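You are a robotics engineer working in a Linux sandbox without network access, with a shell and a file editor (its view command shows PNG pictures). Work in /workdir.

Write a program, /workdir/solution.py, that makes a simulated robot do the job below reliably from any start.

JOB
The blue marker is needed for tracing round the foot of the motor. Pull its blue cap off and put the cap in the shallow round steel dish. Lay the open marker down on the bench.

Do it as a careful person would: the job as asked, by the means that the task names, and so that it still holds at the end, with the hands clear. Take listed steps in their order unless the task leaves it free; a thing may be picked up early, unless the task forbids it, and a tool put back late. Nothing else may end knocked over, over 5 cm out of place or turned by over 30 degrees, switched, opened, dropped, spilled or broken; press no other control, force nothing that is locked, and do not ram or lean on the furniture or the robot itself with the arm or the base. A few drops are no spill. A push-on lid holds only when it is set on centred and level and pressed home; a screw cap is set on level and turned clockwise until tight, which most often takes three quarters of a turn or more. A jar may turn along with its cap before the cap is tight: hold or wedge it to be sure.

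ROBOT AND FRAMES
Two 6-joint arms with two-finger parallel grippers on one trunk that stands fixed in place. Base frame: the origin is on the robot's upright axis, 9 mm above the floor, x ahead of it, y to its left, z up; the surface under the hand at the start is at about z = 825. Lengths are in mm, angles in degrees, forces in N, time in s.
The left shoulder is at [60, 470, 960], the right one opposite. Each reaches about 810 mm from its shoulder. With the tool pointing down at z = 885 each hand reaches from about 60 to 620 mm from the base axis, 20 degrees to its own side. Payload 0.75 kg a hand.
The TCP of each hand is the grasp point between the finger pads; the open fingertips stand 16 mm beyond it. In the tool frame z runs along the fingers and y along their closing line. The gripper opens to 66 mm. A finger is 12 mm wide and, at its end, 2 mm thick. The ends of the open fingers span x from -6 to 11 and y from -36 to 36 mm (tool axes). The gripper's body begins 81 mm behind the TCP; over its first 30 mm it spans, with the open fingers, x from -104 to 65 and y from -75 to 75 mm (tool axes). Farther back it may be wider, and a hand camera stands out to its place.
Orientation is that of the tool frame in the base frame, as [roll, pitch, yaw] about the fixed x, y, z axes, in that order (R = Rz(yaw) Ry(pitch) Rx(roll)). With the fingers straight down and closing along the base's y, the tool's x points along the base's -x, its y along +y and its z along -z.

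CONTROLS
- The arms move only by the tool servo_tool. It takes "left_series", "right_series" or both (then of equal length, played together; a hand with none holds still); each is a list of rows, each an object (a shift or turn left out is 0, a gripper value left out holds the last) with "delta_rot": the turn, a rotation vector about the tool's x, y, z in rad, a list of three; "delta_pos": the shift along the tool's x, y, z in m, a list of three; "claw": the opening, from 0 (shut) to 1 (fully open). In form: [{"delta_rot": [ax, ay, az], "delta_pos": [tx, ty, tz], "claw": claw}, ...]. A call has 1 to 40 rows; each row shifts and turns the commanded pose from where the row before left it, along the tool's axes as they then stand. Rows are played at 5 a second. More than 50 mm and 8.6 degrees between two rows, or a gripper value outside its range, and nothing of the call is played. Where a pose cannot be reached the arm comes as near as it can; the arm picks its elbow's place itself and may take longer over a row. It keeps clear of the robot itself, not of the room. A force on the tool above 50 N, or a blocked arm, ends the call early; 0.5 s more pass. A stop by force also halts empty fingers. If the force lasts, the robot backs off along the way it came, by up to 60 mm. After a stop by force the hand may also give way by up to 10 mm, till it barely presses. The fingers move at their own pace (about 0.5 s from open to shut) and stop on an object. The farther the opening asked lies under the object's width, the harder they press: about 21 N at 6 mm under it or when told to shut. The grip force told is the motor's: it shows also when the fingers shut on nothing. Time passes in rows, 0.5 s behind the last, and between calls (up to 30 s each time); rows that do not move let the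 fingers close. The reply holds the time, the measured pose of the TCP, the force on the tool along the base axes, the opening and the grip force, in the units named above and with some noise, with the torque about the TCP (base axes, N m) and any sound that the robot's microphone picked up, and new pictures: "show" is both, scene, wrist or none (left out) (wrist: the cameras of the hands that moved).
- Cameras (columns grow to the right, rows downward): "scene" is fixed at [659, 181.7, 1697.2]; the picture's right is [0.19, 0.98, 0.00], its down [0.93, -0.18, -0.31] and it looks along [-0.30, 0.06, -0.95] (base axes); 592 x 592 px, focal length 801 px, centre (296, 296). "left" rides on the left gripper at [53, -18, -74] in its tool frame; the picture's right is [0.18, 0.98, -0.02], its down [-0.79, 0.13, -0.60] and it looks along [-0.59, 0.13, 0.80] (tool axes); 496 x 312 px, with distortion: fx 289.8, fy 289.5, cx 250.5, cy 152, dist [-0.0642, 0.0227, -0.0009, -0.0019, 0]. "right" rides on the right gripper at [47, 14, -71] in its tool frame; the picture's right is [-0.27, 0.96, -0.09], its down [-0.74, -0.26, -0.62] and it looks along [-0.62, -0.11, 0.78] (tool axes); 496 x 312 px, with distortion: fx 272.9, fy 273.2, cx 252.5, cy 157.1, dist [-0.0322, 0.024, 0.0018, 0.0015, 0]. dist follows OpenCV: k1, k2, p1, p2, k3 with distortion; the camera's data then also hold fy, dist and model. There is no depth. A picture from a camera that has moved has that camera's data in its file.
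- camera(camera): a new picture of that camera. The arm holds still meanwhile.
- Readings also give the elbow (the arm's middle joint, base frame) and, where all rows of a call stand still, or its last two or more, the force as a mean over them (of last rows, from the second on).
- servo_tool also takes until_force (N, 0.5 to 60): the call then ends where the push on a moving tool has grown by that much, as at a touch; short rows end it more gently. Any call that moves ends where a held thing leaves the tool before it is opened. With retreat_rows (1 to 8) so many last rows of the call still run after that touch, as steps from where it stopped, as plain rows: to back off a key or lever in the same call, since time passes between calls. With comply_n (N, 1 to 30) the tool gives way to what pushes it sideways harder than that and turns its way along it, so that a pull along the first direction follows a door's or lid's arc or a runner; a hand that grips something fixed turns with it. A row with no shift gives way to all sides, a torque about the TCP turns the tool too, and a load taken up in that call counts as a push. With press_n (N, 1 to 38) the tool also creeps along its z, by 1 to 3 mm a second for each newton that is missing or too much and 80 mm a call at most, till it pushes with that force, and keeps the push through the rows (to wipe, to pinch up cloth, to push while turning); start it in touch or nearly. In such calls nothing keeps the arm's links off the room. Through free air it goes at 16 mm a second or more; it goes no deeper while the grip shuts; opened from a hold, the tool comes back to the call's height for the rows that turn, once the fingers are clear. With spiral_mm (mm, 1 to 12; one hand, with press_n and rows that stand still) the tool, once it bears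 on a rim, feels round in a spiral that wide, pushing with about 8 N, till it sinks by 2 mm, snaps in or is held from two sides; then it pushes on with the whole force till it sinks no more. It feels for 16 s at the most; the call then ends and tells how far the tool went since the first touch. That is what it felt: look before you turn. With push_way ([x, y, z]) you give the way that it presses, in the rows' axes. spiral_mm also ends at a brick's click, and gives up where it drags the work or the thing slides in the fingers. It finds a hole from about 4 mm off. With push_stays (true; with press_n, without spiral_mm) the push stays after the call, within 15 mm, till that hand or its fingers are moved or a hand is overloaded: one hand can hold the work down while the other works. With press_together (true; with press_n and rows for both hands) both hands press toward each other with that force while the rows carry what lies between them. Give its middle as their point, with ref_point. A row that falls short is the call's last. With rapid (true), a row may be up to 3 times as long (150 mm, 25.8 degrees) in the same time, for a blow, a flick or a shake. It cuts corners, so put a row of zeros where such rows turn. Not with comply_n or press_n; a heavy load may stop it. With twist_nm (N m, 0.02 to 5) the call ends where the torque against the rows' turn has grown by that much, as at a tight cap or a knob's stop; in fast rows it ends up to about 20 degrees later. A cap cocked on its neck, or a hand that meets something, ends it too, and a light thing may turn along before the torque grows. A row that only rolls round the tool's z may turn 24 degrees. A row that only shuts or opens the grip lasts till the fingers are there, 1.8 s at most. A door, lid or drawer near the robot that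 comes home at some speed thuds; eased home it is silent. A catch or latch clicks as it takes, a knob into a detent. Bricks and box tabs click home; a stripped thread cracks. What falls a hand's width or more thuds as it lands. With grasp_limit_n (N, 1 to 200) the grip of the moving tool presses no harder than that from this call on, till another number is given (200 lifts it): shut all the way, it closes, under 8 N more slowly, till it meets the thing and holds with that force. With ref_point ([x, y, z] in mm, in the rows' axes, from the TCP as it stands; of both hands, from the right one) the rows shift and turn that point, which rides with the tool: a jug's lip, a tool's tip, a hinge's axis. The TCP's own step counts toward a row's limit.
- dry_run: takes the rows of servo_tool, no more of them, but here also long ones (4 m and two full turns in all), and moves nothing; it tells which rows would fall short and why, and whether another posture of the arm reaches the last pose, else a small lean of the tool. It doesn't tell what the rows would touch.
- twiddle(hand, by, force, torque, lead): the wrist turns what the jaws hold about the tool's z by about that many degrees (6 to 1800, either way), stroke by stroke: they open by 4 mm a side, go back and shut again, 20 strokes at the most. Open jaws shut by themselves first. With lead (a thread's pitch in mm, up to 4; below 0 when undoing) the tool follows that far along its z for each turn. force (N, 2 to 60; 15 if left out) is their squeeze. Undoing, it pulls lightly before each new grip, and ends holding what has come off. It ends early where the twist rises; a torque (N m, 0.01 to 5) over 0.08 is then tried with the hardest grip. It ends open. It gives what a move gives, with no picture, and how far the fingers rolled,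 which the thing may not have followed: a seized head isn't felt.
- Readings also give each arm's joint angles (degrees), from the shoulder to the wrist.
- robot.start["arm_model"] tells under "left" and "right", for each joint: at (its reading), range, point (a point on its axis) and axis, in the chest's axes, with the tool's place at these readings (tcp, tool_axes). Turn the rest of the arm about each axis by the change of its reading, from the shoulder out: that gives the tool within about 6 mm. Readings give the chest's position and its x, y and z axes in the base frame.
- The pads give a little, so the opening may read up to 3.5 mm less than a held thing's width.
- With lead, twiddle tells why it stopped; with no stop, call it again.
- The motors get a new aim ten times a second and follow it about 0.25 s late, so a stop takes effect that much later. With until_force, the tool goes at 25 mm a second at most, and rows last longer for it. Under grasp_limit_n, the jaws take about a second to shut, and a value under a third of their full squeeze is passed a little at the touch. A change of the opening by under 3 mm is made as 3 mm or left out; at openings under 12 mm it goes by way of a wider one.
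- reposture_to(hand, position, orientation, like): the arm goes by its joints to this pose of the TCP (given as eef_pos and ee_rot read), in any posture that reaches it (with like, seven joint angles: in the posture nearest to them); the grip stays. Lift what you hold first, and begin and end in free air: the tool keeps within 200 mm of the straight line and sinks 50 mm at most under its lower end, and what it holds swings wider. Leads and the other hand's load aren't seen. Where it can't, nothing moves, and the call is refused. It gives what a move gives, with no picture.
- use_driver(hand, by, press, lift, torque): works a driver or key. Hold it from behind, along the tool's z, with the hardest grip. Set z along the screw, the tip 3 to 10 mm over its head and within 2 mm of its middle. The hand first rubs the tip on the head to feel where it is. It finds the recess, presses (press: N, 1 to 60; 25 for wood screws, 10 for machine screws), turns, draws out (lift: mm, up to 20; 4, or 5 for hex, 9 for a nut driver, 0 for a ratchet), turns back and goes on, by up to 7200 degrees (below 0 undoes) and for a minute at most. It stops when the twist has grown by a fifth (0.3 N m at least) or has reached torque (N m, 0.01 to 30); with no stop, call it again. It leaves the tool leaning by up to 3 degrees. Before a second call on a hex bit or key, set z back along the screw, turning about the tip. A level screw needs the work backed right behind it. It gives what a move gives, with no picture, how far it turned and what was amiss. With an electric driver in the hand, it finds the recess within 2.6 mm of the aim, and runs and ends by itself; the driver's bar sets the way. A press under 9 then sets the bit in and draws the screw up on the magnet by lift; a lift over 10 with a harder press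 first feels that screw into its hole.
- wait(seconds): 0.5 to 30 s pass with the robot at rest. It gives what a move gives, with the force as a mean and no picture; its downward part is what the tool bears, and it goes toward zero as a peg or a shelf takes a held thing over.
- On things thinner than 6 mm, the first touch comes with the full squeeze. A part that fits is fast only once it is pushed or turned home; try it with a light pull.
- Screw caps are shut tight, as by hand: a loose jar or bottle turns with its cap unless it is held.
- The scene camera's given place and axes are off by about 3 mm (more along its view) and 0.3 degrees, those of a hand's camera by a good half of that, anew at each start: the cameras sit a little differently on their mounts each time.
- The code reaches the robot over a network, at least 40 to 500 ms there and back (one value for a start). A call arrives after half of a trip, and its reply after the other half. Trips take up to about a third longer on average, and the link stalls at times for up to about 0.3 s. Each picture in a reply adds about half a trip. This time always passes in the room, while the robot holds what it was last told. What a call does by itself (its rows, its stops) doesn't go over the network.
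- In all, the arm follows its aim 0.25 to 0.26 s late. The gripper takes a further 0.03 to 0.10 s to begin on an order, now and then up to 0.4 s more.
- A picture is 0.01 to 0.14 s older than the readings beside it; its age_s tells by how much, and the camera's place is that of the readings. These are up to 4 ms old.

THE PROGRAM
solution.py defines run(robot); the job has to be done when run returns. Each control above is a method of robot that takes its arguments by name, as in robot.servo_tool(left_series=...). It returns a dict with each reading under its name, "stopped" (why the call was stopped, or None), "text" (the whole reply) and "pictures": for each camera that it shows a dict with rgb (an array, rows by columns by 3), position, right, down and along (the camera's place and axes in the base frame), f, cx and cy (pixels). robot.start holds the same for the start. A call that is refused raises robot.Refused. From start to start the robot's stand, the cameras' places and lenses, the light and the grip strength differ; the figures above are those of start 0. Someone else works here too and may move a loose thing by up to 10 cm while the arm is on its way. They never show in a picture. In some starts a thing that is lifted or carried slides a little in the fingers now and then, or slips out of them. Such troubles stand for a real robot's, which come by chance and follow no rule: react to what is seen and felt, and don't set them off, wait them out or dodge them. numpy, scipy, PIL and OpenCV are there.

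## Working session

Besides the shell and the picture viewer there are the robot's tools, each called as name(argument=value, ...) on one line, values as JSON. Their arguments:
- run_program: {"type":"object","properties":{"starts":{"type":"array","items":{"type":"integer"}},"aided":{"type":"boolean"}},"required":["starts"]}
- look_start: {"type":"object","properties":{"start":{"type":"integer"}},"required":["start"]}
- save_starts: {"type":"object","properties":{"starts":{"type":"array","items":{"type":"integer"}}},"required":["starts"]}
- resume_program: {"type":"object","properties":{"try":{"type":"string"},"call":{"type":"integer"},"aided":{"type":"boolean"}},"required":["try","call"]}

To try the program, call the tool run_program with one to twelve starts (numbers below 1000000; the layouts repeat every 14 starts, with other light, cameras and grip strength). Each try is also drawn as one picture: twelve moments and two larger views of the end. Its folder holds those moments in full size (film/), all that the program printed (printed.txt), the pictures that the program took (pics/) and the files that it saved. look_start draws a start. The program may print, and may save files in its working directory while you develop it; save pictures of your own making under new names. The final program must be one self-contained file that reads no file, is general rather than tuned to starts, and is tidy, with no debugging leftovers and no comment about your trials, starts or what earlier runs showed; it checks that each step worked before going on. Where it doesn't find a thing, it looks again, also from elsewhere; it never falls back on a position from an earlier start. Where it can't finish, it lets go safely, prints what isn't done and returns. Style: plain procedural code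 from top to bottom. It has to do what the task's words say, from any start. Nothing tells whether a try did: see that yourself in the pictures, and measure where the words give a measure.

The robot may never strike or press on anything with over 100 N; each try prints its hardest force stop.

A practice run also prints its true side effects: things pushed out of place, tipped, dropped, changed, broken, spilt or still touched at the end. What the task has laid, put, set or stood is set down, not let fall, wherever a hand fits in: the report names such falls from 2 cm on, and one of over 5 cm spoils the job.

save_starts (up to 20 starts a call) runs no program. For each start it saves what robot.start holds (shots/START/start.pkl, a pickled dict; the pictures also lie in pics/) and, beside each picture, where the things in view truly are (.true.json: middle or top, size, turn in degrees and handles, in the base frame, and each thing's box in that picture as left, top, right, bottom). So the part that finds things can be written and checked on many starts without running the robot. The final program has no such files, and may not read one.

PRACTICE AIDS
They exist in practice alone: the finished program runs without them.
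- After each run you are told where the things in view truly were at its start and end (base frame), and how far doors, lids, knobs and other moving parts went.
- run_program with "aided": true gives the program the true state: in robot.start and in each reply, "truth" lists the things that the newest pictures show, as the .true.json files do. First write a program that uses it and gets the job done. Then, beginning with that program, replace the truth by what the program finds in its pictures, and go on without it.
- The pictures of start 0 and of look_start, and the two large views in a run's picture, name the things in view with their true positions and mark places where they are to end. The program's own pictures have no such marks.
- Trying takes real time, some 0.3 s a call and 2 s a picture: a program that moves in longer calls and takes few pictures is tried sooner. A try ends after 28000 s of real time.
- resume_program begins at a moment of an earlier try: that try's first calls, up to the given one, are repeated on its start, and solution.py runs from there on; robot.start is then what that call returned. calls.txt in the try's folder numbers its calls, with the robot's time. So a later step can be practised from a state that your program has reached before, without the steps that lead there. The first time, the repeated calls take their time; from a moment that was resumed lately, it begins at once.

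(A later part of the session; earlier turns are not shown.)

View /workdir/view/a.png

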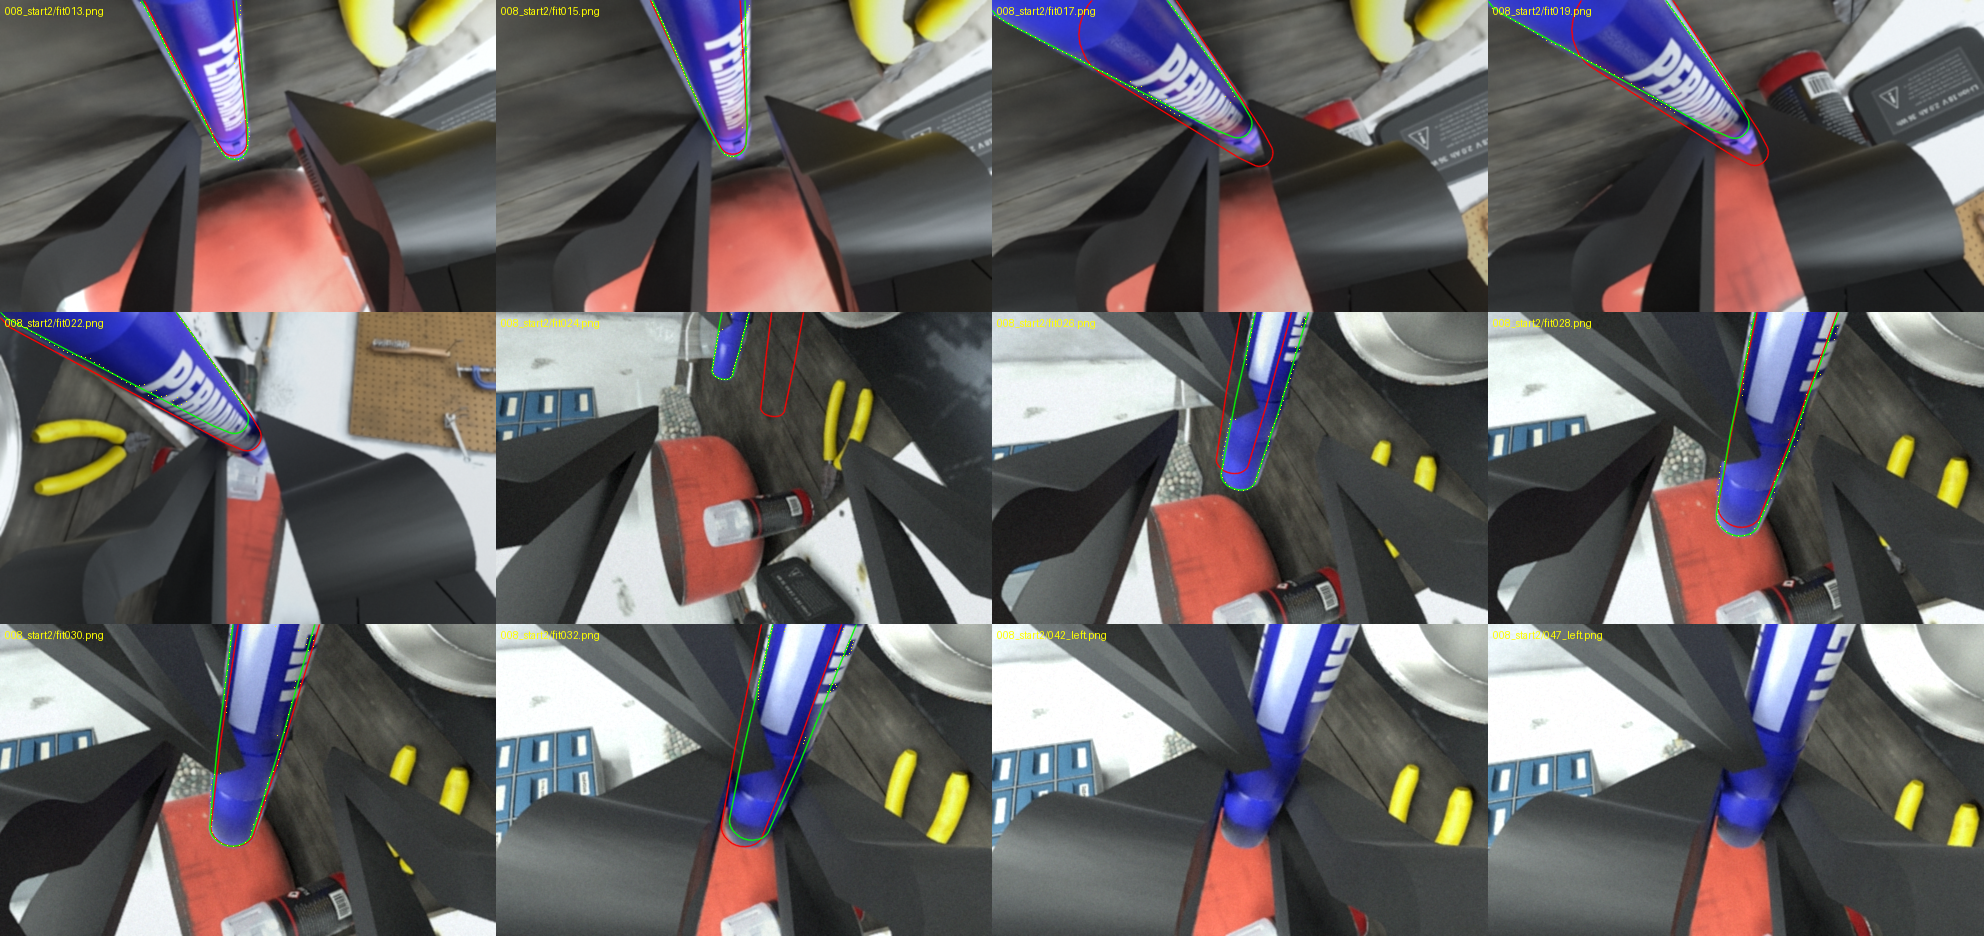

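View /workdir/view/b.png

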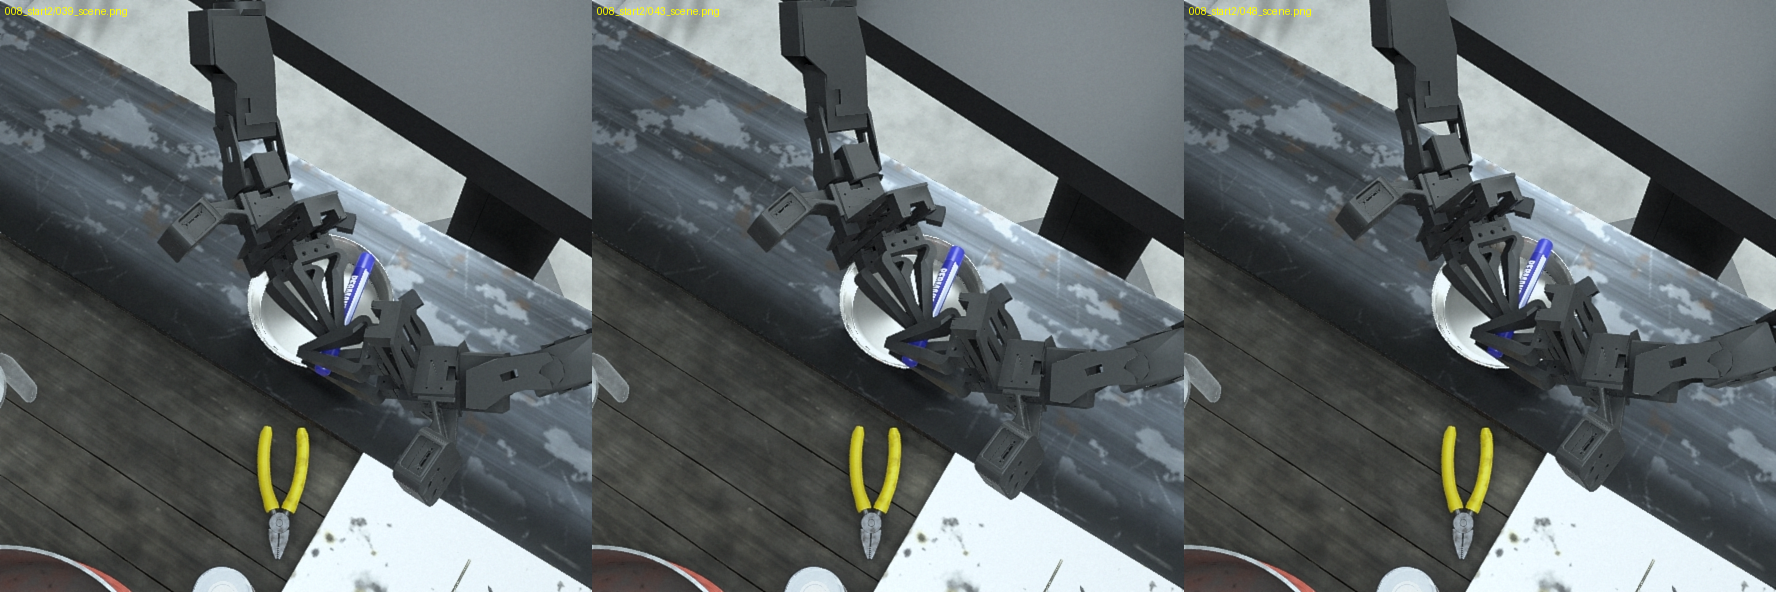

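```bash
cd /workdir && ls dev runs && cat dev/build.sh && cat dev/p1_geom.py dev/p2_see.py
```

```text
dev:
build.sh
cam.py
dbg.py
exp_head.py
kin.py
mont.py
p1_geom.py
p2_see.py
p3_move.py
p4_job.py
plan1.py
plan2.py
poseerr.py
sub.py
t_scene.py

runs:
002_start9
003_start1
004_start1
004_start4
005_start5
007_start2
008_start2
#!/bin/bash
cd /workdir
if [ "$1" = final ]; then cat dev/p[1-9]_*.py | grep -v '#DBG' > solution.py; else cat dev/p[1-9]_*.py dev/dbg.py > solution.py; fi
python3 -c "import ast;ast.parse(open('solution.py').read())"; wc -l solution.py
"""Uncap the blue marker, put the cap in the steel dish, lay the marker on the bench.

Lengths are in mm and angles in degrees. A pose is (position, 3x3 axes). A "rod" is the
marker or a part of it: a dict with its kind, the place of the marker's rear end, the unit
axis from there toward the cap, and the length of the whole capped marker.
"""
import itertools

import cv2
import numpy as np
from scipy.optimize import least_squares
from scipy.spatial.transform import Rotation

SIDE = {"left": 1, "right": -1}
OTHER = {"left": "right", "right": "left"}
UP = np.array([0.0, 0.0, 1.0])

# The arm: link lengths, the bend of the upper arm, and the joint ranges that are used.
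UPPER_ARM, FOREARM, HAND, BEND = 305.85, 300.0, 200.0, 11.227
JOINT_MIN = np.array([-150.0, -80.0, 20.0, -165.0, 8.0, -168.0])
JOINT_MAX = np.array([150.0, 69.0, 165.0, 165.0, 122.0, 168.0])
JOINT_ROOM = np.array([5.0, 3.5, 16.0, 8.0, 8.0, 8.0])
FULL_OPENING = 66.0

# Outlines as (place along the axis, radius), in parts of the capped marker's length.
OUTLINE = {
    "marker": np.array([[0.0, 0.059], [0.01, 0.064], [0.72, 0.066], [0.99, 0.060], [1.0, 0.054]]),
    "barrel": np.array([[0.0, 0.059], [0.01, 0.064], [0.70, 0.064], [0.93, 0.012]]),
    "cap": np.array([[0.706, 0.067], [0.99, 0.060], [1.0, 0.054]]),
}
USUAL_LENGTH = 130.0


# ---------------------------------------------------------------- geometry

def unit(v):
    return v / np.linalg.norm(v, axis=-1, keepdims=True)


def turn(axes, angles):
    return Rotation.from_euler(axes, angles, degrees=True).as_matrix()


def heading(v):
    return np.degrees(np.arctan2(v[1], v[0]))


def axes_along(v):
    """Axes with x along v and y level."""
    return turn("ZY", [heading(v), -np.degrees(np.arctan2(v[2], np.hypot(v[0], v[1])))])


def shoulder(hand):
    return np.array([60.0, 470.0 * SIDE[hand], 960.0])


def pose_of_joints(hand, q):
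    forearm = turn("ZY", [q[0], q[1] + q[2]])
    tool = forearm @ turn("ZYZ", q[3:])
    elbow = shoulder(hand) + UPPER_ARM * turn("ZY", [q[0], q[1] + BEND])[:, 2]
    return elbow + FOREARM * forearm[:, 2] + HAND * tool[:, 2], tool


def joints_of_pose(hand, pose):
    """Joint angles for a pose, or for a stack of poses; too far a pose leaves the arm stretched."""
    x, y, z = (pose[0] - HAND * pose[1][..., 2] - shoulder(hand)).T
    cosine = (x * x + y * y + z * z - UPPER_ARM ** 2 - FOREARM ** 2) / (2 * UPPER_ARM * FOREARM)
    fold = np.arccos(np.clip(cosine, -1, 1))
    upper = np.arctan2(np.hypot(x, y), z) - np.arctan2(FOREARM * np.sin(fold), UPPER_ARM + FOREARM * np.cos(fold))
    waist = np.arctan2(y, x)
    m = turn("ZY", np.degrees([waist, upper + fold]).T).swapaxes(-1, -2) @ pose[1]
    return np.degrees([waist, upper, fold, np.arctan2(m[..., 1, 2], m[..., 0, 2]), np.arccos(m[..., 2, 2].clip(-1, 1)),
                       np.arctan2(m[..., 2, 1], -m[..., 2, 0])]).T + [0, -BEND, BEND, 0, 0, 0]


def point_on(rod, part):
    return rod["rear"] + part * rod["length"] * rod["axis"]


def middle_part(kind):
    return OUTLINE[kind][[0, -1], 0].mean()


def middle(rod):
    return point_on(rod, middle_part(rod["kind"]))


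def make_rod(kind, centre, axis, length):
    return {"kind": kind, "rear": centre - middle_part(kind) * length * axis, "axis": axis, "length": length}


def rod_in_tool(rod, pose):
    return dict(rod, rear=(rod["rear"] - pose[0]) @ pose[1], axis=rod["axis"] @ pose[1])


def rod_in_base(rod, pose):
    return dict(rod, rear=pose[0] + pose[1] @ rod["rear"], axis=pose[1] @ rod["axis"])


def rod_surface(rod):
    across = axes_along(rod["axis"])[:, 1:]
    angles = np.linspace(0, 2 * np.pi, 28, endpoint=False)
    ring = np.c_[np.cos(angles), np.sin(angles)] @ across.T * rod["length"]
    return np.vstack([point_on(rod, part) + radius * ring for part, radius in OUTLINE[rod["kind"]]])


# ---------------------------------------------------------------- pictures

def lens(picture):
    matrix = np.array([[picture["f"], 0, picture["cx"] - 0.5],
                       [0, picture.get("fy", picture["f"]), picture["cy"] - 0.5], [0, 0, 1.0]])
    axes = np.array([picture["right"], picture["down"], picture["along"]], float)
    return matrix, np.array(picture.get("dist", np.zeros(5)), float), axes


def project(picture, points):
    matrix, (k1, k2, p1, p2, _), axes = lens(picture)
    local = (np.reshape(points, (-1, 3)) - picture["position"]) @ axes.T
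    x, y = (local[:, :2] / np.maximum(local[:, 2:], 3.0)).T
    r = np.minimum(x * x + y * y, 1.5)
    scale = 1 + k1 * r + k2 * r * r + 2 * p1 * y + 2 * p2 * x
    return np.c_[x * scale + p2 * r, y * scale + p1 * r] * matrix[[0, 1], [0, 1]] + matrix[:2, 2]


def on_level(picture, pixels, height):
    """Where the rays through these pixels meet a level plane."""
    matrix, dist, axes = lens(picture)
    flat = cv2.undistortPoints(np.array(pixels, float).reshape(-1, 1, 2), matrix, dist).reshape(-1, 2)
    rays = np.c_[flat, np.ones(len(flat))] @ axes
    return picture["position"] + rays * (height - picture["position"][2]) / np.minimum(rays[:, 2:], -0.05)


def sample(image, pixels):
    grid = np.asarray(pixels, np.float32)
    return cv2.remap(image, grid[..., 0], grid[..., 1], cv2.INTER_LINEAR, borderMode=cv2.BORDER_REPLICATE)


def outside_by(pixels, corners):
    """How far pixels lie outside the convex hull of the corners; negative inside."""
    hull = corners[cv2.convexHull(corners.astype(np.float32), returnPoints=False).ravel()]
    edges = np.roll(hull, -1, axis=0) - hull
    normals = unit(np.c_[edges[:, 1], -edges[:, 0]] + 1e-12)
    return (pixels @ normals.T - (hull * normals).sum(axis=1)).max(axis=1)


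def balanced(picture):
    """The picture, smoothed a little and with its colour cast taken out."""
    rgb = cv2.GaussianBlur(picture["rgb"].astype(np.float32), (0, 0), 0.7)
    some = rgb[::4, ::4].reshape(-1, 3)
    greyish = some[(some.min(axis=1) > np.maximum(12, 0.5 * some.max(axis=1))) & (some.max(axis=1) < 250)]
    if len(greyish) < 200:
        return rgb
    return rgb / np.median(greyish / greyish.mean(axis=1, keepdims=True), axis=0)


def blue_blobs(picture):
    """The strongly blue patches, largest first, each as (outline pixels, area)."""
    red, green, blue = cv2.split(cv2.resize(balanced(picture), None, fx=2, fy=2))
    excess = blue - 0.3 * red - 0.7 * green
    strong = excess > np.maximum(25, 0.3 * (blue + 10))
    reach = cv2.getStructuringElement(cv2.MORPH_ELLIPSE, (11, 11))
    _, labels, stats, _ = cv2.connectedComponentsWithStats(cv2.dilate(strong.astype(np.uint8), reach))
    blobs = []
    for label in 1 + np.argsort(-stats[1:, cv2.CC_STAT_AREA])[:8]:
        near = labels == label
        level = np.percentile(excess[near & strong], 70)
        mask = (near & (excess > 0.45 * level) & (excess > 0.2 * blue)).astype(np.uint8)
        if level > 35 and mask.sum() > 100:
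            contours = cv2.findContours(mask, cv2.RETR_EXTERNAL, cv2.CHAIN_APPROX_NONE)[0]
            blobs.append((np.vstack(contours)[:, 0] / 2.0 - 0.25, mask.sum() / 4.0))
    return blobs


def free_edge(picture, outline, covers):
    """The pixels of an outline that belong to the thing's own edge."""
    width = min(cv2.minAreaRect(outline.astype(np.float32))[1])
    keep = outside_by(outline, outline) > -max(1.0, 0.1 * width)
    keep &= (outline > 2).all(axis=1) & (outline < np.array(picture["rgb"].shape[1::-1]) - 3).all(axis=1)
    for cover in covers:
        keep &= outside_by(outline, project(picture, cover)) > 0
    edge = outline[keep]
    return edge[::len(edge) // 250 + 1]


def fit_rod(picture, edge, guess, shift, swing, dip):
    """Fit a rod's silhouette to edge pixels, given how far the guess may be off.

    Returns the rod and the share of the edge that it explains.
    """
    start, axes = middle(guess), axes_along(guess["axis"])
    spread = np.r_[np.broadcast_to(shift, 3), swing, dip]
    grain = max(0.7, 0.3 * picture["f"] / np.linalg.norm(start - picture["position"]))

    def moved(v):
        v = v * spread
        return make_rod(guess["kind"], start + axes @ v[:3], axes @ turn("ZY", v[3:])[:, 0], guess["length"])

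    def misfit(v):
        return outside_by(edge, project(picture, rod_surface(moved(v)))) / grain

    def residuals(v, softness):
        error = misfit(v)
        return np.r_[0.4 * softness * np.sign(error) * np.sqrt(np.log1p((error / softness) ** 2)), v]

    v = np.zeros(5)
    for softness in (30.0, 4.0, 1.0):
        v = least_squares(residuals, v, args=(softness,), max_nfev=25, ftol=1e-4).x
    return moved(v), np.mean(np.abs(misfit(v)) < 2)


def lettering_bias(picture, rod):
    """Positive where the white print lies on the rear half of the rod, as it should."""
    sideways = unit(np.cross(rod["axis"], middle(rod) - picture["position"])) * rod["length"]
    parts = np.linspace(0.2, 0.38, 24)
    pale = picture["rgb"][..., 1].astype(np.float32)
    means = []
    for stretch in (parts, 1 - parts):
        points = [point_on(rod, part) + off * sideways for part in stretch for off in np.linspace(-0.045, 0.045, 9)]
        means.append(sample(pale, project(picture, points)[None]).mean())
    return (means[0] - means[1]) / (means[0] + means[1] + 1)


def lying_rods(picture, kind, height, covers=()):
    """Blue things of this kind's shape, best first, placed as if their axes lay at this height."""
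    found = []
    span = np.ptp(OUTLINE[kind][:, 0])
    blobs = blue_blobs(picture)[:4]
    for group in itertools.chain(*(itertools.combinations(blobs, n) for n in (1, 2, 3))):
        outline, area = np.vstack([blob[0] for blob in group]), sum(blob[1] for blob in group)
        edge = free_edge(picture, outline, covers)
        points = on_level(picture, outline, height)
        centre = points.mean(axis=0)
        axis = np.linalg.svd(points - centre, full_matrices=False)[2][0]
        along = (points - centre) @ axis
        length = np.ptp(along) / span
        if len(edge) < 20 or not 0.55 < length / USUAL_LENGTH < 1.9:
            continue
        centre += axis * (along.min() + along.max()) / 2
        dip = 3.0 if covers else 0.3
        fits = [fit_rod(picture, edge, make_rod(kind, centre, way * axis, length), 60, 20, dip) for way in (1, -1)]
        rod, share = max(fits, key=lambda fit: lettering_bias(picture, fit[0]) if kind == "marker" else fit[1])
        filled = area / cv2.contourArea(cv2.convexHull(project(picture, rod_surface(rod)).astype(np.float32)))
        if share > 0.6 and filled > 0.4:
            scale = (height - picture["position"][2]) / (middle(rod) - picture["position"])[2]
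            found.append((share * area, rescaled(picture, rod, scale), share, filled))
    return [dict(rod, dbg=(a, b)) for _, rod, a, b in sorted(found, key=lambda item: -item[0])]


def rescaled(picture, rod, scale):
    """The rod that looks the same in the picture at another size and distance."""
    eye = picture["position"]
    return dict(rod, rear=eye + (rod["rear"] - eye) * scale, length=rod["length"] * scale)


def find_dish(picture, height):
    """The dish as (middle of the rim, radius), taking the rim to be at this height, or None."""
    step, corner = 2.0, np.array([150.0, -800.0])
    grid = np.stack(np.meshgrid(np.arange(400), np.arange(800)), axis=-1) * step + corner
    pixels = project(picture, np.dstack([grid, np.full(grid.shape[:2], height)])).reshape(grid.shape)
    plan = sample(balanced(picture), pixels).min(axis=2).clip(0, 255).astype(np.uint8)
    circles = cv2.HoughCircles(cv2.GaussianBlur(plan, (0, 0), 1.0), cv2.HOUGH_GRADIENT, 1, 6,
                               param1=80, param2=14, minRadius=25, maxRadius=52)
    if circles is None:
        return None
    plan = plan.astype(np.float32)
    angles = np.linspace(0, 2 * np.pi, 60, endpoint=False)
    spokes = np.c_[np.cos(angles), np.sin(angles)]
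    radii = np.arange(22.0, 56.0, 0.5)
    best, dish = 0.0, None
    for circle, nudge in itertools.product(circles[0][:12], itertools.product(range(-5, 6), repeat=2)):
        centre = circle[:2] + nudge
        rings = sample(plan, centre + radii[:, None, None] * spokes)
        contrast = np.clip((rings[:-5] - rings[5:]) / (rings[:-5] + rings[5:] + 20), -0.3, 0.3).mean(axis=1)
        inner = np.median(sample(plan, centre + np.arange(4, 22, 3)[:, None, None] * spokes))
        around = np.median(rings[5:], axis=1)
        score = contrast * np.clip((inner - around) / (inner + around + 20) / 0.25, 0, 1)
        k = score.argmax()
        if score[k] > best:
            best, dish = score[k], (np.r_[centre * step + corner, height], (radii[k] + 1.25) * step)
    return dish + (best,)
```

```bash
cd /workdir && cat dev/p3_move.py dev/p4_job.py dev/dbg.py dev/sub.py
```

```text
# ---------------------------------------------------------------- moving

def pose_of(world, hand):
    reply = world["reply"]
    return np.array(reply[hand + "_eef_pos"], float), turn("xyz", reply[hand + "_ee_rot"])


def opening_of(world, hand):
    return world["reply"][hand + "_opening"]


def overreach(hand, pose):
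    """By how many degrees a pose, or each of a stack, leaves a joint too little room for corrections."""
    q = joints_of_pose(hand, pose)
    return np.maximum(q - JOINT_MAX + JOINT_ROOM, JOINT_MIN + JOINT_ROOM - q).clip(0).sum(axis=-1)


def joint_path(hand, start, goal, shares):
    """Joint angles along the straight line, or joint by joint where the arm cannot follow it."""
    swing = Rotation.from_matrix(start[1].T @ goal[1]).as_rotvec()
    path = np.array([joints_of_pose(hand, (start[0] + share * (goal[0] - start[0]),
                                           start[1] @ Rotation.from_rotvec(share * swing).as_matrix()))
                     for share in shares])
    low, high = np.minimum(JOINT_MIN, path[[0, -1]].min(axis=0)), np.maximum(JOINT_MAX, path[[0, -1]].max(axis=0))
    if (path < low).any() or (path > high).any() or np.abs(np.diff(path, axis=0)).max() > 20:
        path = path[0] + np.outer(shares, path[-1] - path[0])
    return path


def rows_for(world, hand, goal, count):
    """Rows that lead each joint by as much as its friction makes it trail.

    Returns the rows, the commanded pose they end at, and the way each joint last turns.
    """
    shares = np.r_[0, (1 - np.cos(np.linspace(0.3, np.pi, count + 1)[1:])) / 2]
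    path = joint_path(hand, pose_of(world, hand), goal, shares)
    aim, (falling, rising) = world["aim"][hand], world["trail"][hand]
    mean, half = (rising + falling) / 2, np.maximum((rising - falling) / 2, 0.05)
    way = np.clip((joints_of_pose(hand, aim) - path[0] - mean) / half, -1, 1)
    rows = []
    for before, q in zip(path, path[1:]):
        way = np.clip(way + (q - before) / 0.1, -1, 1)
        ahead = pose_of_joints(hand, np.clip(q + mean + half * way, JOINT_MIN, JOINT_MAX))
        rows.append({"delta_pos": ((ahead[0] - aim[0]) @ aim[1] / 1000).tolist(),
                     "delta_rot": Rotation.from_matrix(aim[1].T @ ahead[1]).as_rotvec().tolist()})
        aim = ahead
    return rows, aim, way


def move(world, goals, opening=None, pace=20.0, free=True):
    """Bring hands to poses, at about `pace` mm a row. Returns False if the call was cut short.

    After a move through free air, what each joint falls short by corrects its lead.
    """
    count = 3
    for hand, goal in goals.items():
        position, axes = pose_of(world, hand)
        angle = np.degrees(Rotation.from_matrix(axes.T @ goal[1]).magnitude())
        count = min(39, max(count, 2 + int(np.linalg.norm(goal[0] - position) / pace), 2 + int(angle / 4.5)))
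    while True:
        plans = {hand: rows_for(world, hand, goal, count) for hand, goal in goals.items()}
        longest = max(max(np.linalg.norm(row["delta_pos"]) / 0.049, np.linalg.norm(row["delta_rot"]) / 0.148)
                      for plan in plans.values() for row in plan[0])
        if longest < 1 or count == 39:
            break
        count = min(39, count + 2)
    for rows, _, _ in plans.values():
        if opening is not None:
            rows[0]["claw"] = float(np.clip(opening / FULL_OPENING, 0, 1))
        rows.append({})
    reply = world["robot"].servo_tool(**{hand + "_series": plan[0] for hand, plan in plans.items()})
    world["reply"] = reply
    whole = not reply["stopped"] and "out of reach" not in reply["text"]
    for hand, (_, aim, way) in plans.items():
        world["aim"][hand] = aim if whole else pose_of(world, hand)
        short = joints_of_pose(hand, goals[hand]) - joints_of_pose(hand, pose_of(world, hand))
        dbg_move(world, hand, goals[hand], aim, way, short, free, whole)  #DBG
        if whole and free:
            gain = np.where([way == -1, way == 1], 0.6, 0.15) * (np.abs(way) == 1)
            world["trail"][hand] += gain * np.clip(short, -2, 2)
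    return whole


def set_opening(world, hand, opening):
    rows = [{"claw": float(np.clip(opening / FULL_OPENING, 0, 1))}, {}, {}]
    world["reply"] = world["robot"].servo_tool(**{hand + "_series": rows})
    dbg('opening', hand, opening, opening_of(world, hand), world['reply'][hand + '_gripper_force'], pose_of(world, hand)[0], world['reply']['stopped'])  #DBG


def shifted(pose, shift):
    return pose[0] + shift, pose[1]


def photo(world, camera):
    return world["robot"].camera(camera=camera)["pictures"][camera]


def finger_covers(world, hand):
    """Corner points of two bodies that enclose the fingers."""
    position, axes = pose_of(world, hand)
    inner = opening_of(world, hand) / 2 - 2.5
    corners = np.array([[x, inner + y, z] for z, xs, ys in ((19, (-5, 10), (0, 8)), (-48, (-28, 32), (0, 31)))
                        for x in xs for y in ys])
    return [position + corners * [1, side, 1] @ axes.T for side in (1, -1)]


def sight_rod(world, hand, guess, shift, swing):
    """The rod near the guess as this hand's camera sees it, in that arm's readings, or None."""
    picture = photo(world, hand)
    blobs, covers = blue_blobs(picture), finger_covers(world, hand)
    rod, share = guess, 0.0
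    for slack in (2.5 * np.max(shift), 2.0):
        silhouette = project(picture, rod_surface(rod))
        slack *= picture["f"] / np.linalg.norm(middle(rod) - picture["position"])
        near = [outline for outline, _ in blobs if np.median(outside_by(outline, silhouette)) < slack]
        edge = free_edge(picture, np.vstack(near), covers) if near else []
        if len(edge) < 30:
            dbg('sight none')  #DBG
            return None
        rod, share = fit_rod(picture, edge, guess, shift, swing, swing)
    dbg_fit(world, hand, picture, edge, guess, rod, share, covers, shift, swing)  #DBG
    return rod if share > 0.5 else None


# ---------------------------------------------------------------- the job
TIP_GRIP = np.array([3.5, 0.0, 9.0])
DEEP_GRIP = np.array([2.5, 0.0, 2.0])
# Balls (x, y, z, radius) round the parts of a hand that stand out, in the tool's axes.
HAND_BALLS = np.array([[x, y, -83, 18] for x in (-12, 12) for y in (-62, -30, 0, 30, 62)]
                      + [[x, y, -50, 13] for x in (-18, 22) for y in (-28, 28)] + [[-85, 0, -115, 32]], float)


def grip_axes(hand, forward, lean, roll, skew=0.0):
    """Tool axes for a grip across a rod: leaning along it, rolled and skewed to the hand's own side."""
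    angles = np.broadcast_arrays(-skew * SIDE[hand], -roll * SIDE[hand], 180.0 - lean)
    return axes_along(forward) @ turn("ZXY", np.array(angles).T)


def grip_pose(point, axes, grip):
    return point - axes @ grip, axes


def clearance(world, hand, poses, dish, floor):
    balls = np.vstack([HAND_BALLS, np.r_[world["camera"][hand], 14]])
    centres = poses[0][:, None] + balls[:, :3] @ poses[1].swapaxes(1, 2)
    beside = np.linalg.norm((centres - dish[0])[..., :2], axis=2) - dish[1]
    above = np.maximum(centres[..., 2] - dish[0][2], 0)
    return np.min(np.minimum(np.hypot(beside, above), centres[..., 2] - floor) - balls[:, 3], axis=1)


def plan_pick(world, hand, rod, dish):
    lean, roll, skew, part, flip = np.array(list(itertools.product(
        range(16, 47, 2), range(-15, 16, 3), range(-12, 13, 4), (0.43, 0.47, 0.5, 0.53), (0, 180)))).T
    poses = grip_pose(point_on(rod, part[:, None]), grip_axes(hand, rod["axis"], lean, roll, skew + flip), TIP_GRIP)
    room = clearance(world, hand, poses, dish, middle(rod)[2] + 5)
    cost = (((lean - 33) / 4) ** 2 + (roll / 8) ** 2 + (skew / 8) ** 2 + ((part - 0.47) / 0.05) ** 2
            + (2 * overreach(hand, poses)) ** 2 + ((25 - room).clip(0) / 4) ** 2)
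    k = cost.argmin()
    dbg('plan', hand, lean[k], roll[k], skew[k], part[k], flip[k], 'cost', cost[k], 'room', room[k], overreach(hand, poses)[k])  #DBG
    return (poses[0][k], poses[1][k]), cost[k], part[k], flip[k]


def look_pose(hand, target, height):
    way = unit((target - shoulder(hand)) * [1, 1, 0])
    return target + height * UP - 0.8 * height * way, turn("ZY", [heading(way), 165])


def run(robot):
    world = {"robot": robot, "reply": robot.start, "aim": {}, "trail": {}, "camera": {}}
    for hand in SIDE:
        position, axes = world["aim"][hand] = pose_of(world, hand)
        world["trail"][hand] = np.array([[-0.3, -2.0, -0.7, -0.6, -0.5, -0.6], [0.3, 0.6, 0.9, 0.6, 0.5, 0.6]])
        picture = robot.start["pictures"][hand]
        world["camera"][hand] = (picture["position"] - 11 * picture["along"] - position) @ axes
    safe = min(pose_of(world, hand)[0][2] for hand in SIDE)
    park = {h: (np.array([270, 400 * SIDE[h], safe + 20]), turn("ZY", [-20 * SIDE[h], 165])) for h in SIDE}
    move(world, park, pace=28)
    scene = photo(world, "scene")
    rod = lying_rods(scene, "marker", safe - 190)[0]
    hand = "left" if middle(rod)[1] > 10 else "right"
    move(world, {hand: look_pose(hand, middle(rod), 190)}, pace=28)
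    for height in (130, None):
        picture = photo(world, hand)
        seen = lying_rods(picture, "marker", middle(rod)[2], finger_covers(world, hand))[0]
        a, b = middle(rod) - scene["position"], middle(seen) - picture["position"]
        weight = np.eye(3) / 13 + np.outer(unit(b), unit(b)) * (1 / 7 - 1 / 13)
        slope, gap = weight @ (a / rod["length"] - b / seen["length"]), weight @ (picture["position"] - scene["position"])
        length = slope @ gap / (slope @ slope)
        rod, seen = rescaled(scene, rod, length / rod["length"]), rescaled(picture, seen, length / seen["length"])
        dbg('look', middle(rod), middle(seen), float(length), seen['dbg'])
        dbg_fit(world, hand, picture, [], rod, seen, 1, [], 0, 0)
        if height: move(world, {hand: look_pose(hand, middle(rod), height)})
    dish = find_dish(scene, middle(rod)[2] + 52)
    hand = min(SIDE, key=lambda h: plan_pick(world, h, rod, dish)[1])
    other = OTHER[hand]
    seen = rod
    pose = plan_pick(world, hand, rod, dish)[0]
    move(world, {hand: shifted(pose, 90 * UP - 30 * rod["axis"])})
    for up, opening in ((45, 66), (22, 36)):
        move(world, {hand: shifted(pose, up * UP)}, opening=opening, pace=12)
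        seen = sight_rod(world, hand, seen, 8, 4)
        rel = (dish[0] - middle(rod)) @ axes_along(rod["axis"])
        pose, _, part, way = plan_pick(world, hand, seen, (middle(seen) + axes_along(seen["axis"]) @ rel, dish[1]))
    move(world, {hand: shifted(pose, 2 * UP)}, pace=6, free=False)
    sight_rod(world, hand, seen, 4, 3)
    move(world, {hand: shifted(pose, -4 * UP)}, opening=24, pace=6, free=False)
    sight_rod(world, hand, seen, 4, 6)
    set_opening(world, hand, 0)
    pose = pose_of(world, hand)
    axis = unit(seen["axis"] @ pose[1] * [1, 0, 1])
    held = dict(seen, axis=axis, rear=TIP_GRIP - part * length * axis)
    sight_rod(world, hand, rod_in_base(held, pose), 4, 4)
    move(world, {hand: shifted(pose, 60 * UP)}, pace=10)
    held = rod_in_tool(sight_rod(world, hand, rod_in_base(held, pose_of(world, hand)), 4, 4), pose_of(world, hand))
    move(world, {hand: shifted(pose, 120 * UP - 50 * rod["axis"])})
    lean = np.degrees(np.arctan2(held["axis"][2], -held["axis"][0]))
    meet = np.array([min(middle(rod)[0] - 160, 500), 0, middle(rod)[2] + 135])
    f = turn("z", -SIDE[hand] * (lean - 5) / 2)[:, 0]
    R = grip_axes(hand, f, lean, 66)
    Q = grip_axes(other, f, 5, 66)
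    move(world, {hand: (meet - R @ point_on(held, 0.5), R), other: shifted(grip_pose(meet + 0.36 * length * f, Q, DEEP_GRIP), -90 * Q[:, 2])})
    dbg([joints_of_pose(h, pose_of(world, h)) for h in SIDE])
    seen = sight_rod(world, hand, rod_in_base(held, pose_of(world, hand)), 4, 4)
    photo(world, "scene")
    for back in (35, 0, 0):
        seen = sight_rod(world, other, seen, 12 if back else 5, 6)
        move(world, {other: shifted(grip_pose(point_on(seen, 0.86), grip_axes(other, seen["axis"], 5, 66), DEEP_GRIP), -back * Q[:, 2])}, pace=10, opening=50)
    sight_rod(world, other, seen, 5, 6)
    set_opening(world, other, 0)
    sight_rod(world, other, seen, 5, 6)
    photo(world, "scene")
    p0 = {h: pose_of(world, h) for h in SIDE}
    a = p0[hand][1] @ held["axis"]
    for d in (5, 10, 15, 20, 30, 40, 50):
        move(world, {hand: shifted(p0[hand], -d * a), other: shifted(p0[other], d * seen["axis"])}, free=False, pace=4)
        if d in (10, 20, 50): photo(world, other); photo(world, "scene")
    photo(world, hand)
    move(world, {other: shifted(p0[other], 50 * seen["axis"] - 70 * Q[:, 2])})
    move(world, {other: shifted(p0[other], -20 * seen["axis"] - 70 * Q[:, 2])})
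    photo(world, other)
    move(world, {other: park[other], hand: shifted(pose, 120 * UP - 50 * rod["axis"])})
    move(world, {hand: shifted(pose, 40 * UP)})
    move(world, {hand: shifted(pose, 0 * UP)}, pace=6, free=False)
    photo(world, hand)
    set_opening(world, hand, 30)
    photo(world, hand)
    move(world, {hand: shifted(pose, 60 * UP)}, pace=10)
    photo(world, hand)
    move(world, {hand: look_pose(hand, middle(rod), 130)}, opening=66)
    photo(world, hand); photo(world, "scene")


import pickle
np.set_printoptions(precision=1, suppress=True, linewidth=220)
LOG = {'moves': [], 'fits': [], 'replies': []}
LINES = []
def dbg(*a):
    LINES.append(' '.join(('%.2f' % x if isinstance(x, float) else str(x)) for x in a))
def dbg_move(world, hand, goal, aim, way, short, free, whole):
    r = world['reply']; p = pose_of(world, hand)
    LOG['moves'].append(dict(hand=hand, q=joints_of_pose(hand, p), cmd=joints_of_pose(hand, aim), way=way, short=short, free=free, whole=whole, err=p[0] - goal[0], t=r['time']))
    dbg('#%d t%.0f' % (len(LOG['replies']), r['time']), hand[0], goal[0], 'err', p[0] - goal[0], 'lag', joints_of_pose(hand, aim) - joints_of_pose(hand, p), 'F', np.round(r[hand + '_force']).astype(int), 'op', r[hand + '_opening'], '' if whole else ('CUT', r['stopped']))
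def dbg_fit(world, hand, picture, edge, guess, rod, share, covers, shift, swing):
    im = cv2.resize(np.ascontiguousarray(picture['rgb'][..., ::-1]), None, fx=1, fy=1)
    for r, c in ((guess, (0, 0, 255)), (rod, (0, 255, 0))):
        cv2.polylines(im, [cv2.convexHull((project(picture, rod_surface(r)) * 16).astype(np.int32))], True, c, 1, cv2.LINE_AA, 4)
    for e in edge[::3]: cv2.circle(im, (int(e[0] + .5), int(e[1] + .5)), 0, (0, 255, 255), -1)
    cv2.imwrite('fit%03d.png' % len(LOG['replies']), im)
    t = rod_in_tool(rod, pose_of(world, hand))
    LOG['fits'].append(dict(hand=hand, picture=picture, guess=guess, rod=rod, covers=covers, shift=shift, swing=swing, pose=pose_of(world, hand), n=len(LOG['replies'])))
    dbg('  fit#%d' % len(LOG['replies']), hand[0], rod['kind'], middle(rod), 'moved', middle(rod) - middle(guess), 'head %.1f dip %.1f' % (heading(rod['axis']), np.degrees(np.arcsin(rod['axis'][2]))), 'share', float(share), 'tool', point_on(t, .5), np.round(t['axis'] * 100))
class Spy:
    def __init__(self, robot): self.r = robot; self.start = robot.start; self.Refused = robot.Refused
    def __getattr__(self, name):
        def call(**kw):
            r = getattr(self.r, name)(**kw)
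            LOG['replies'].append(r)
            extra = [l for l in r['text'].split('\n') if not l.startswith(('time', 'left_', 'right_', 'chest', 'pictures', 'taken')) and 'joints allow' not in l and l.strip()]
            if extra: dbg('  TEXT', extra)
            if r.get('truth'):
                dbg('  truth', [(t['name'][-6:], t['centre'], t['yaw'], t['tilt']) for t in r['truth'] if 'marker' in t['name']])
            return r
        return call
real_run = run
def run(robot):
    LOG['start'] = robot.start
    try:
        real_run(Spy(robot))
    finally:
        open('dbg.txt', 'w').write('\n'.join(LINES) + '\n')
        pickle.dump(LOG, open('log.pkl', 'wb'))
import re
def put(path,name,new):
    """replace top-level def `name` in path by text new"""
    s=open(path).read()
    m=re.search(r'^def %s\(.*?(?=^(def |# ----|[A-Z_]+ = )|\Z)'%name,s,re.S|re.M)
    assert m,name
    open(path,'w').write(s[:m.start()]+(new.strip('\n')+'\n\n\n' if new.strip() else '')+s[m.end():])
def rep(path,a,b):
    s=open(path).read(); assert s.count(a)==1,(s.count(a),a); open(path,'w').write(s.replace(a,b))
P1,P2,P3,P4=['/workdir/dev/'+f for f in('p1_geom.py','p2_see.py','p3_move.py','p4_job.py')]
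```

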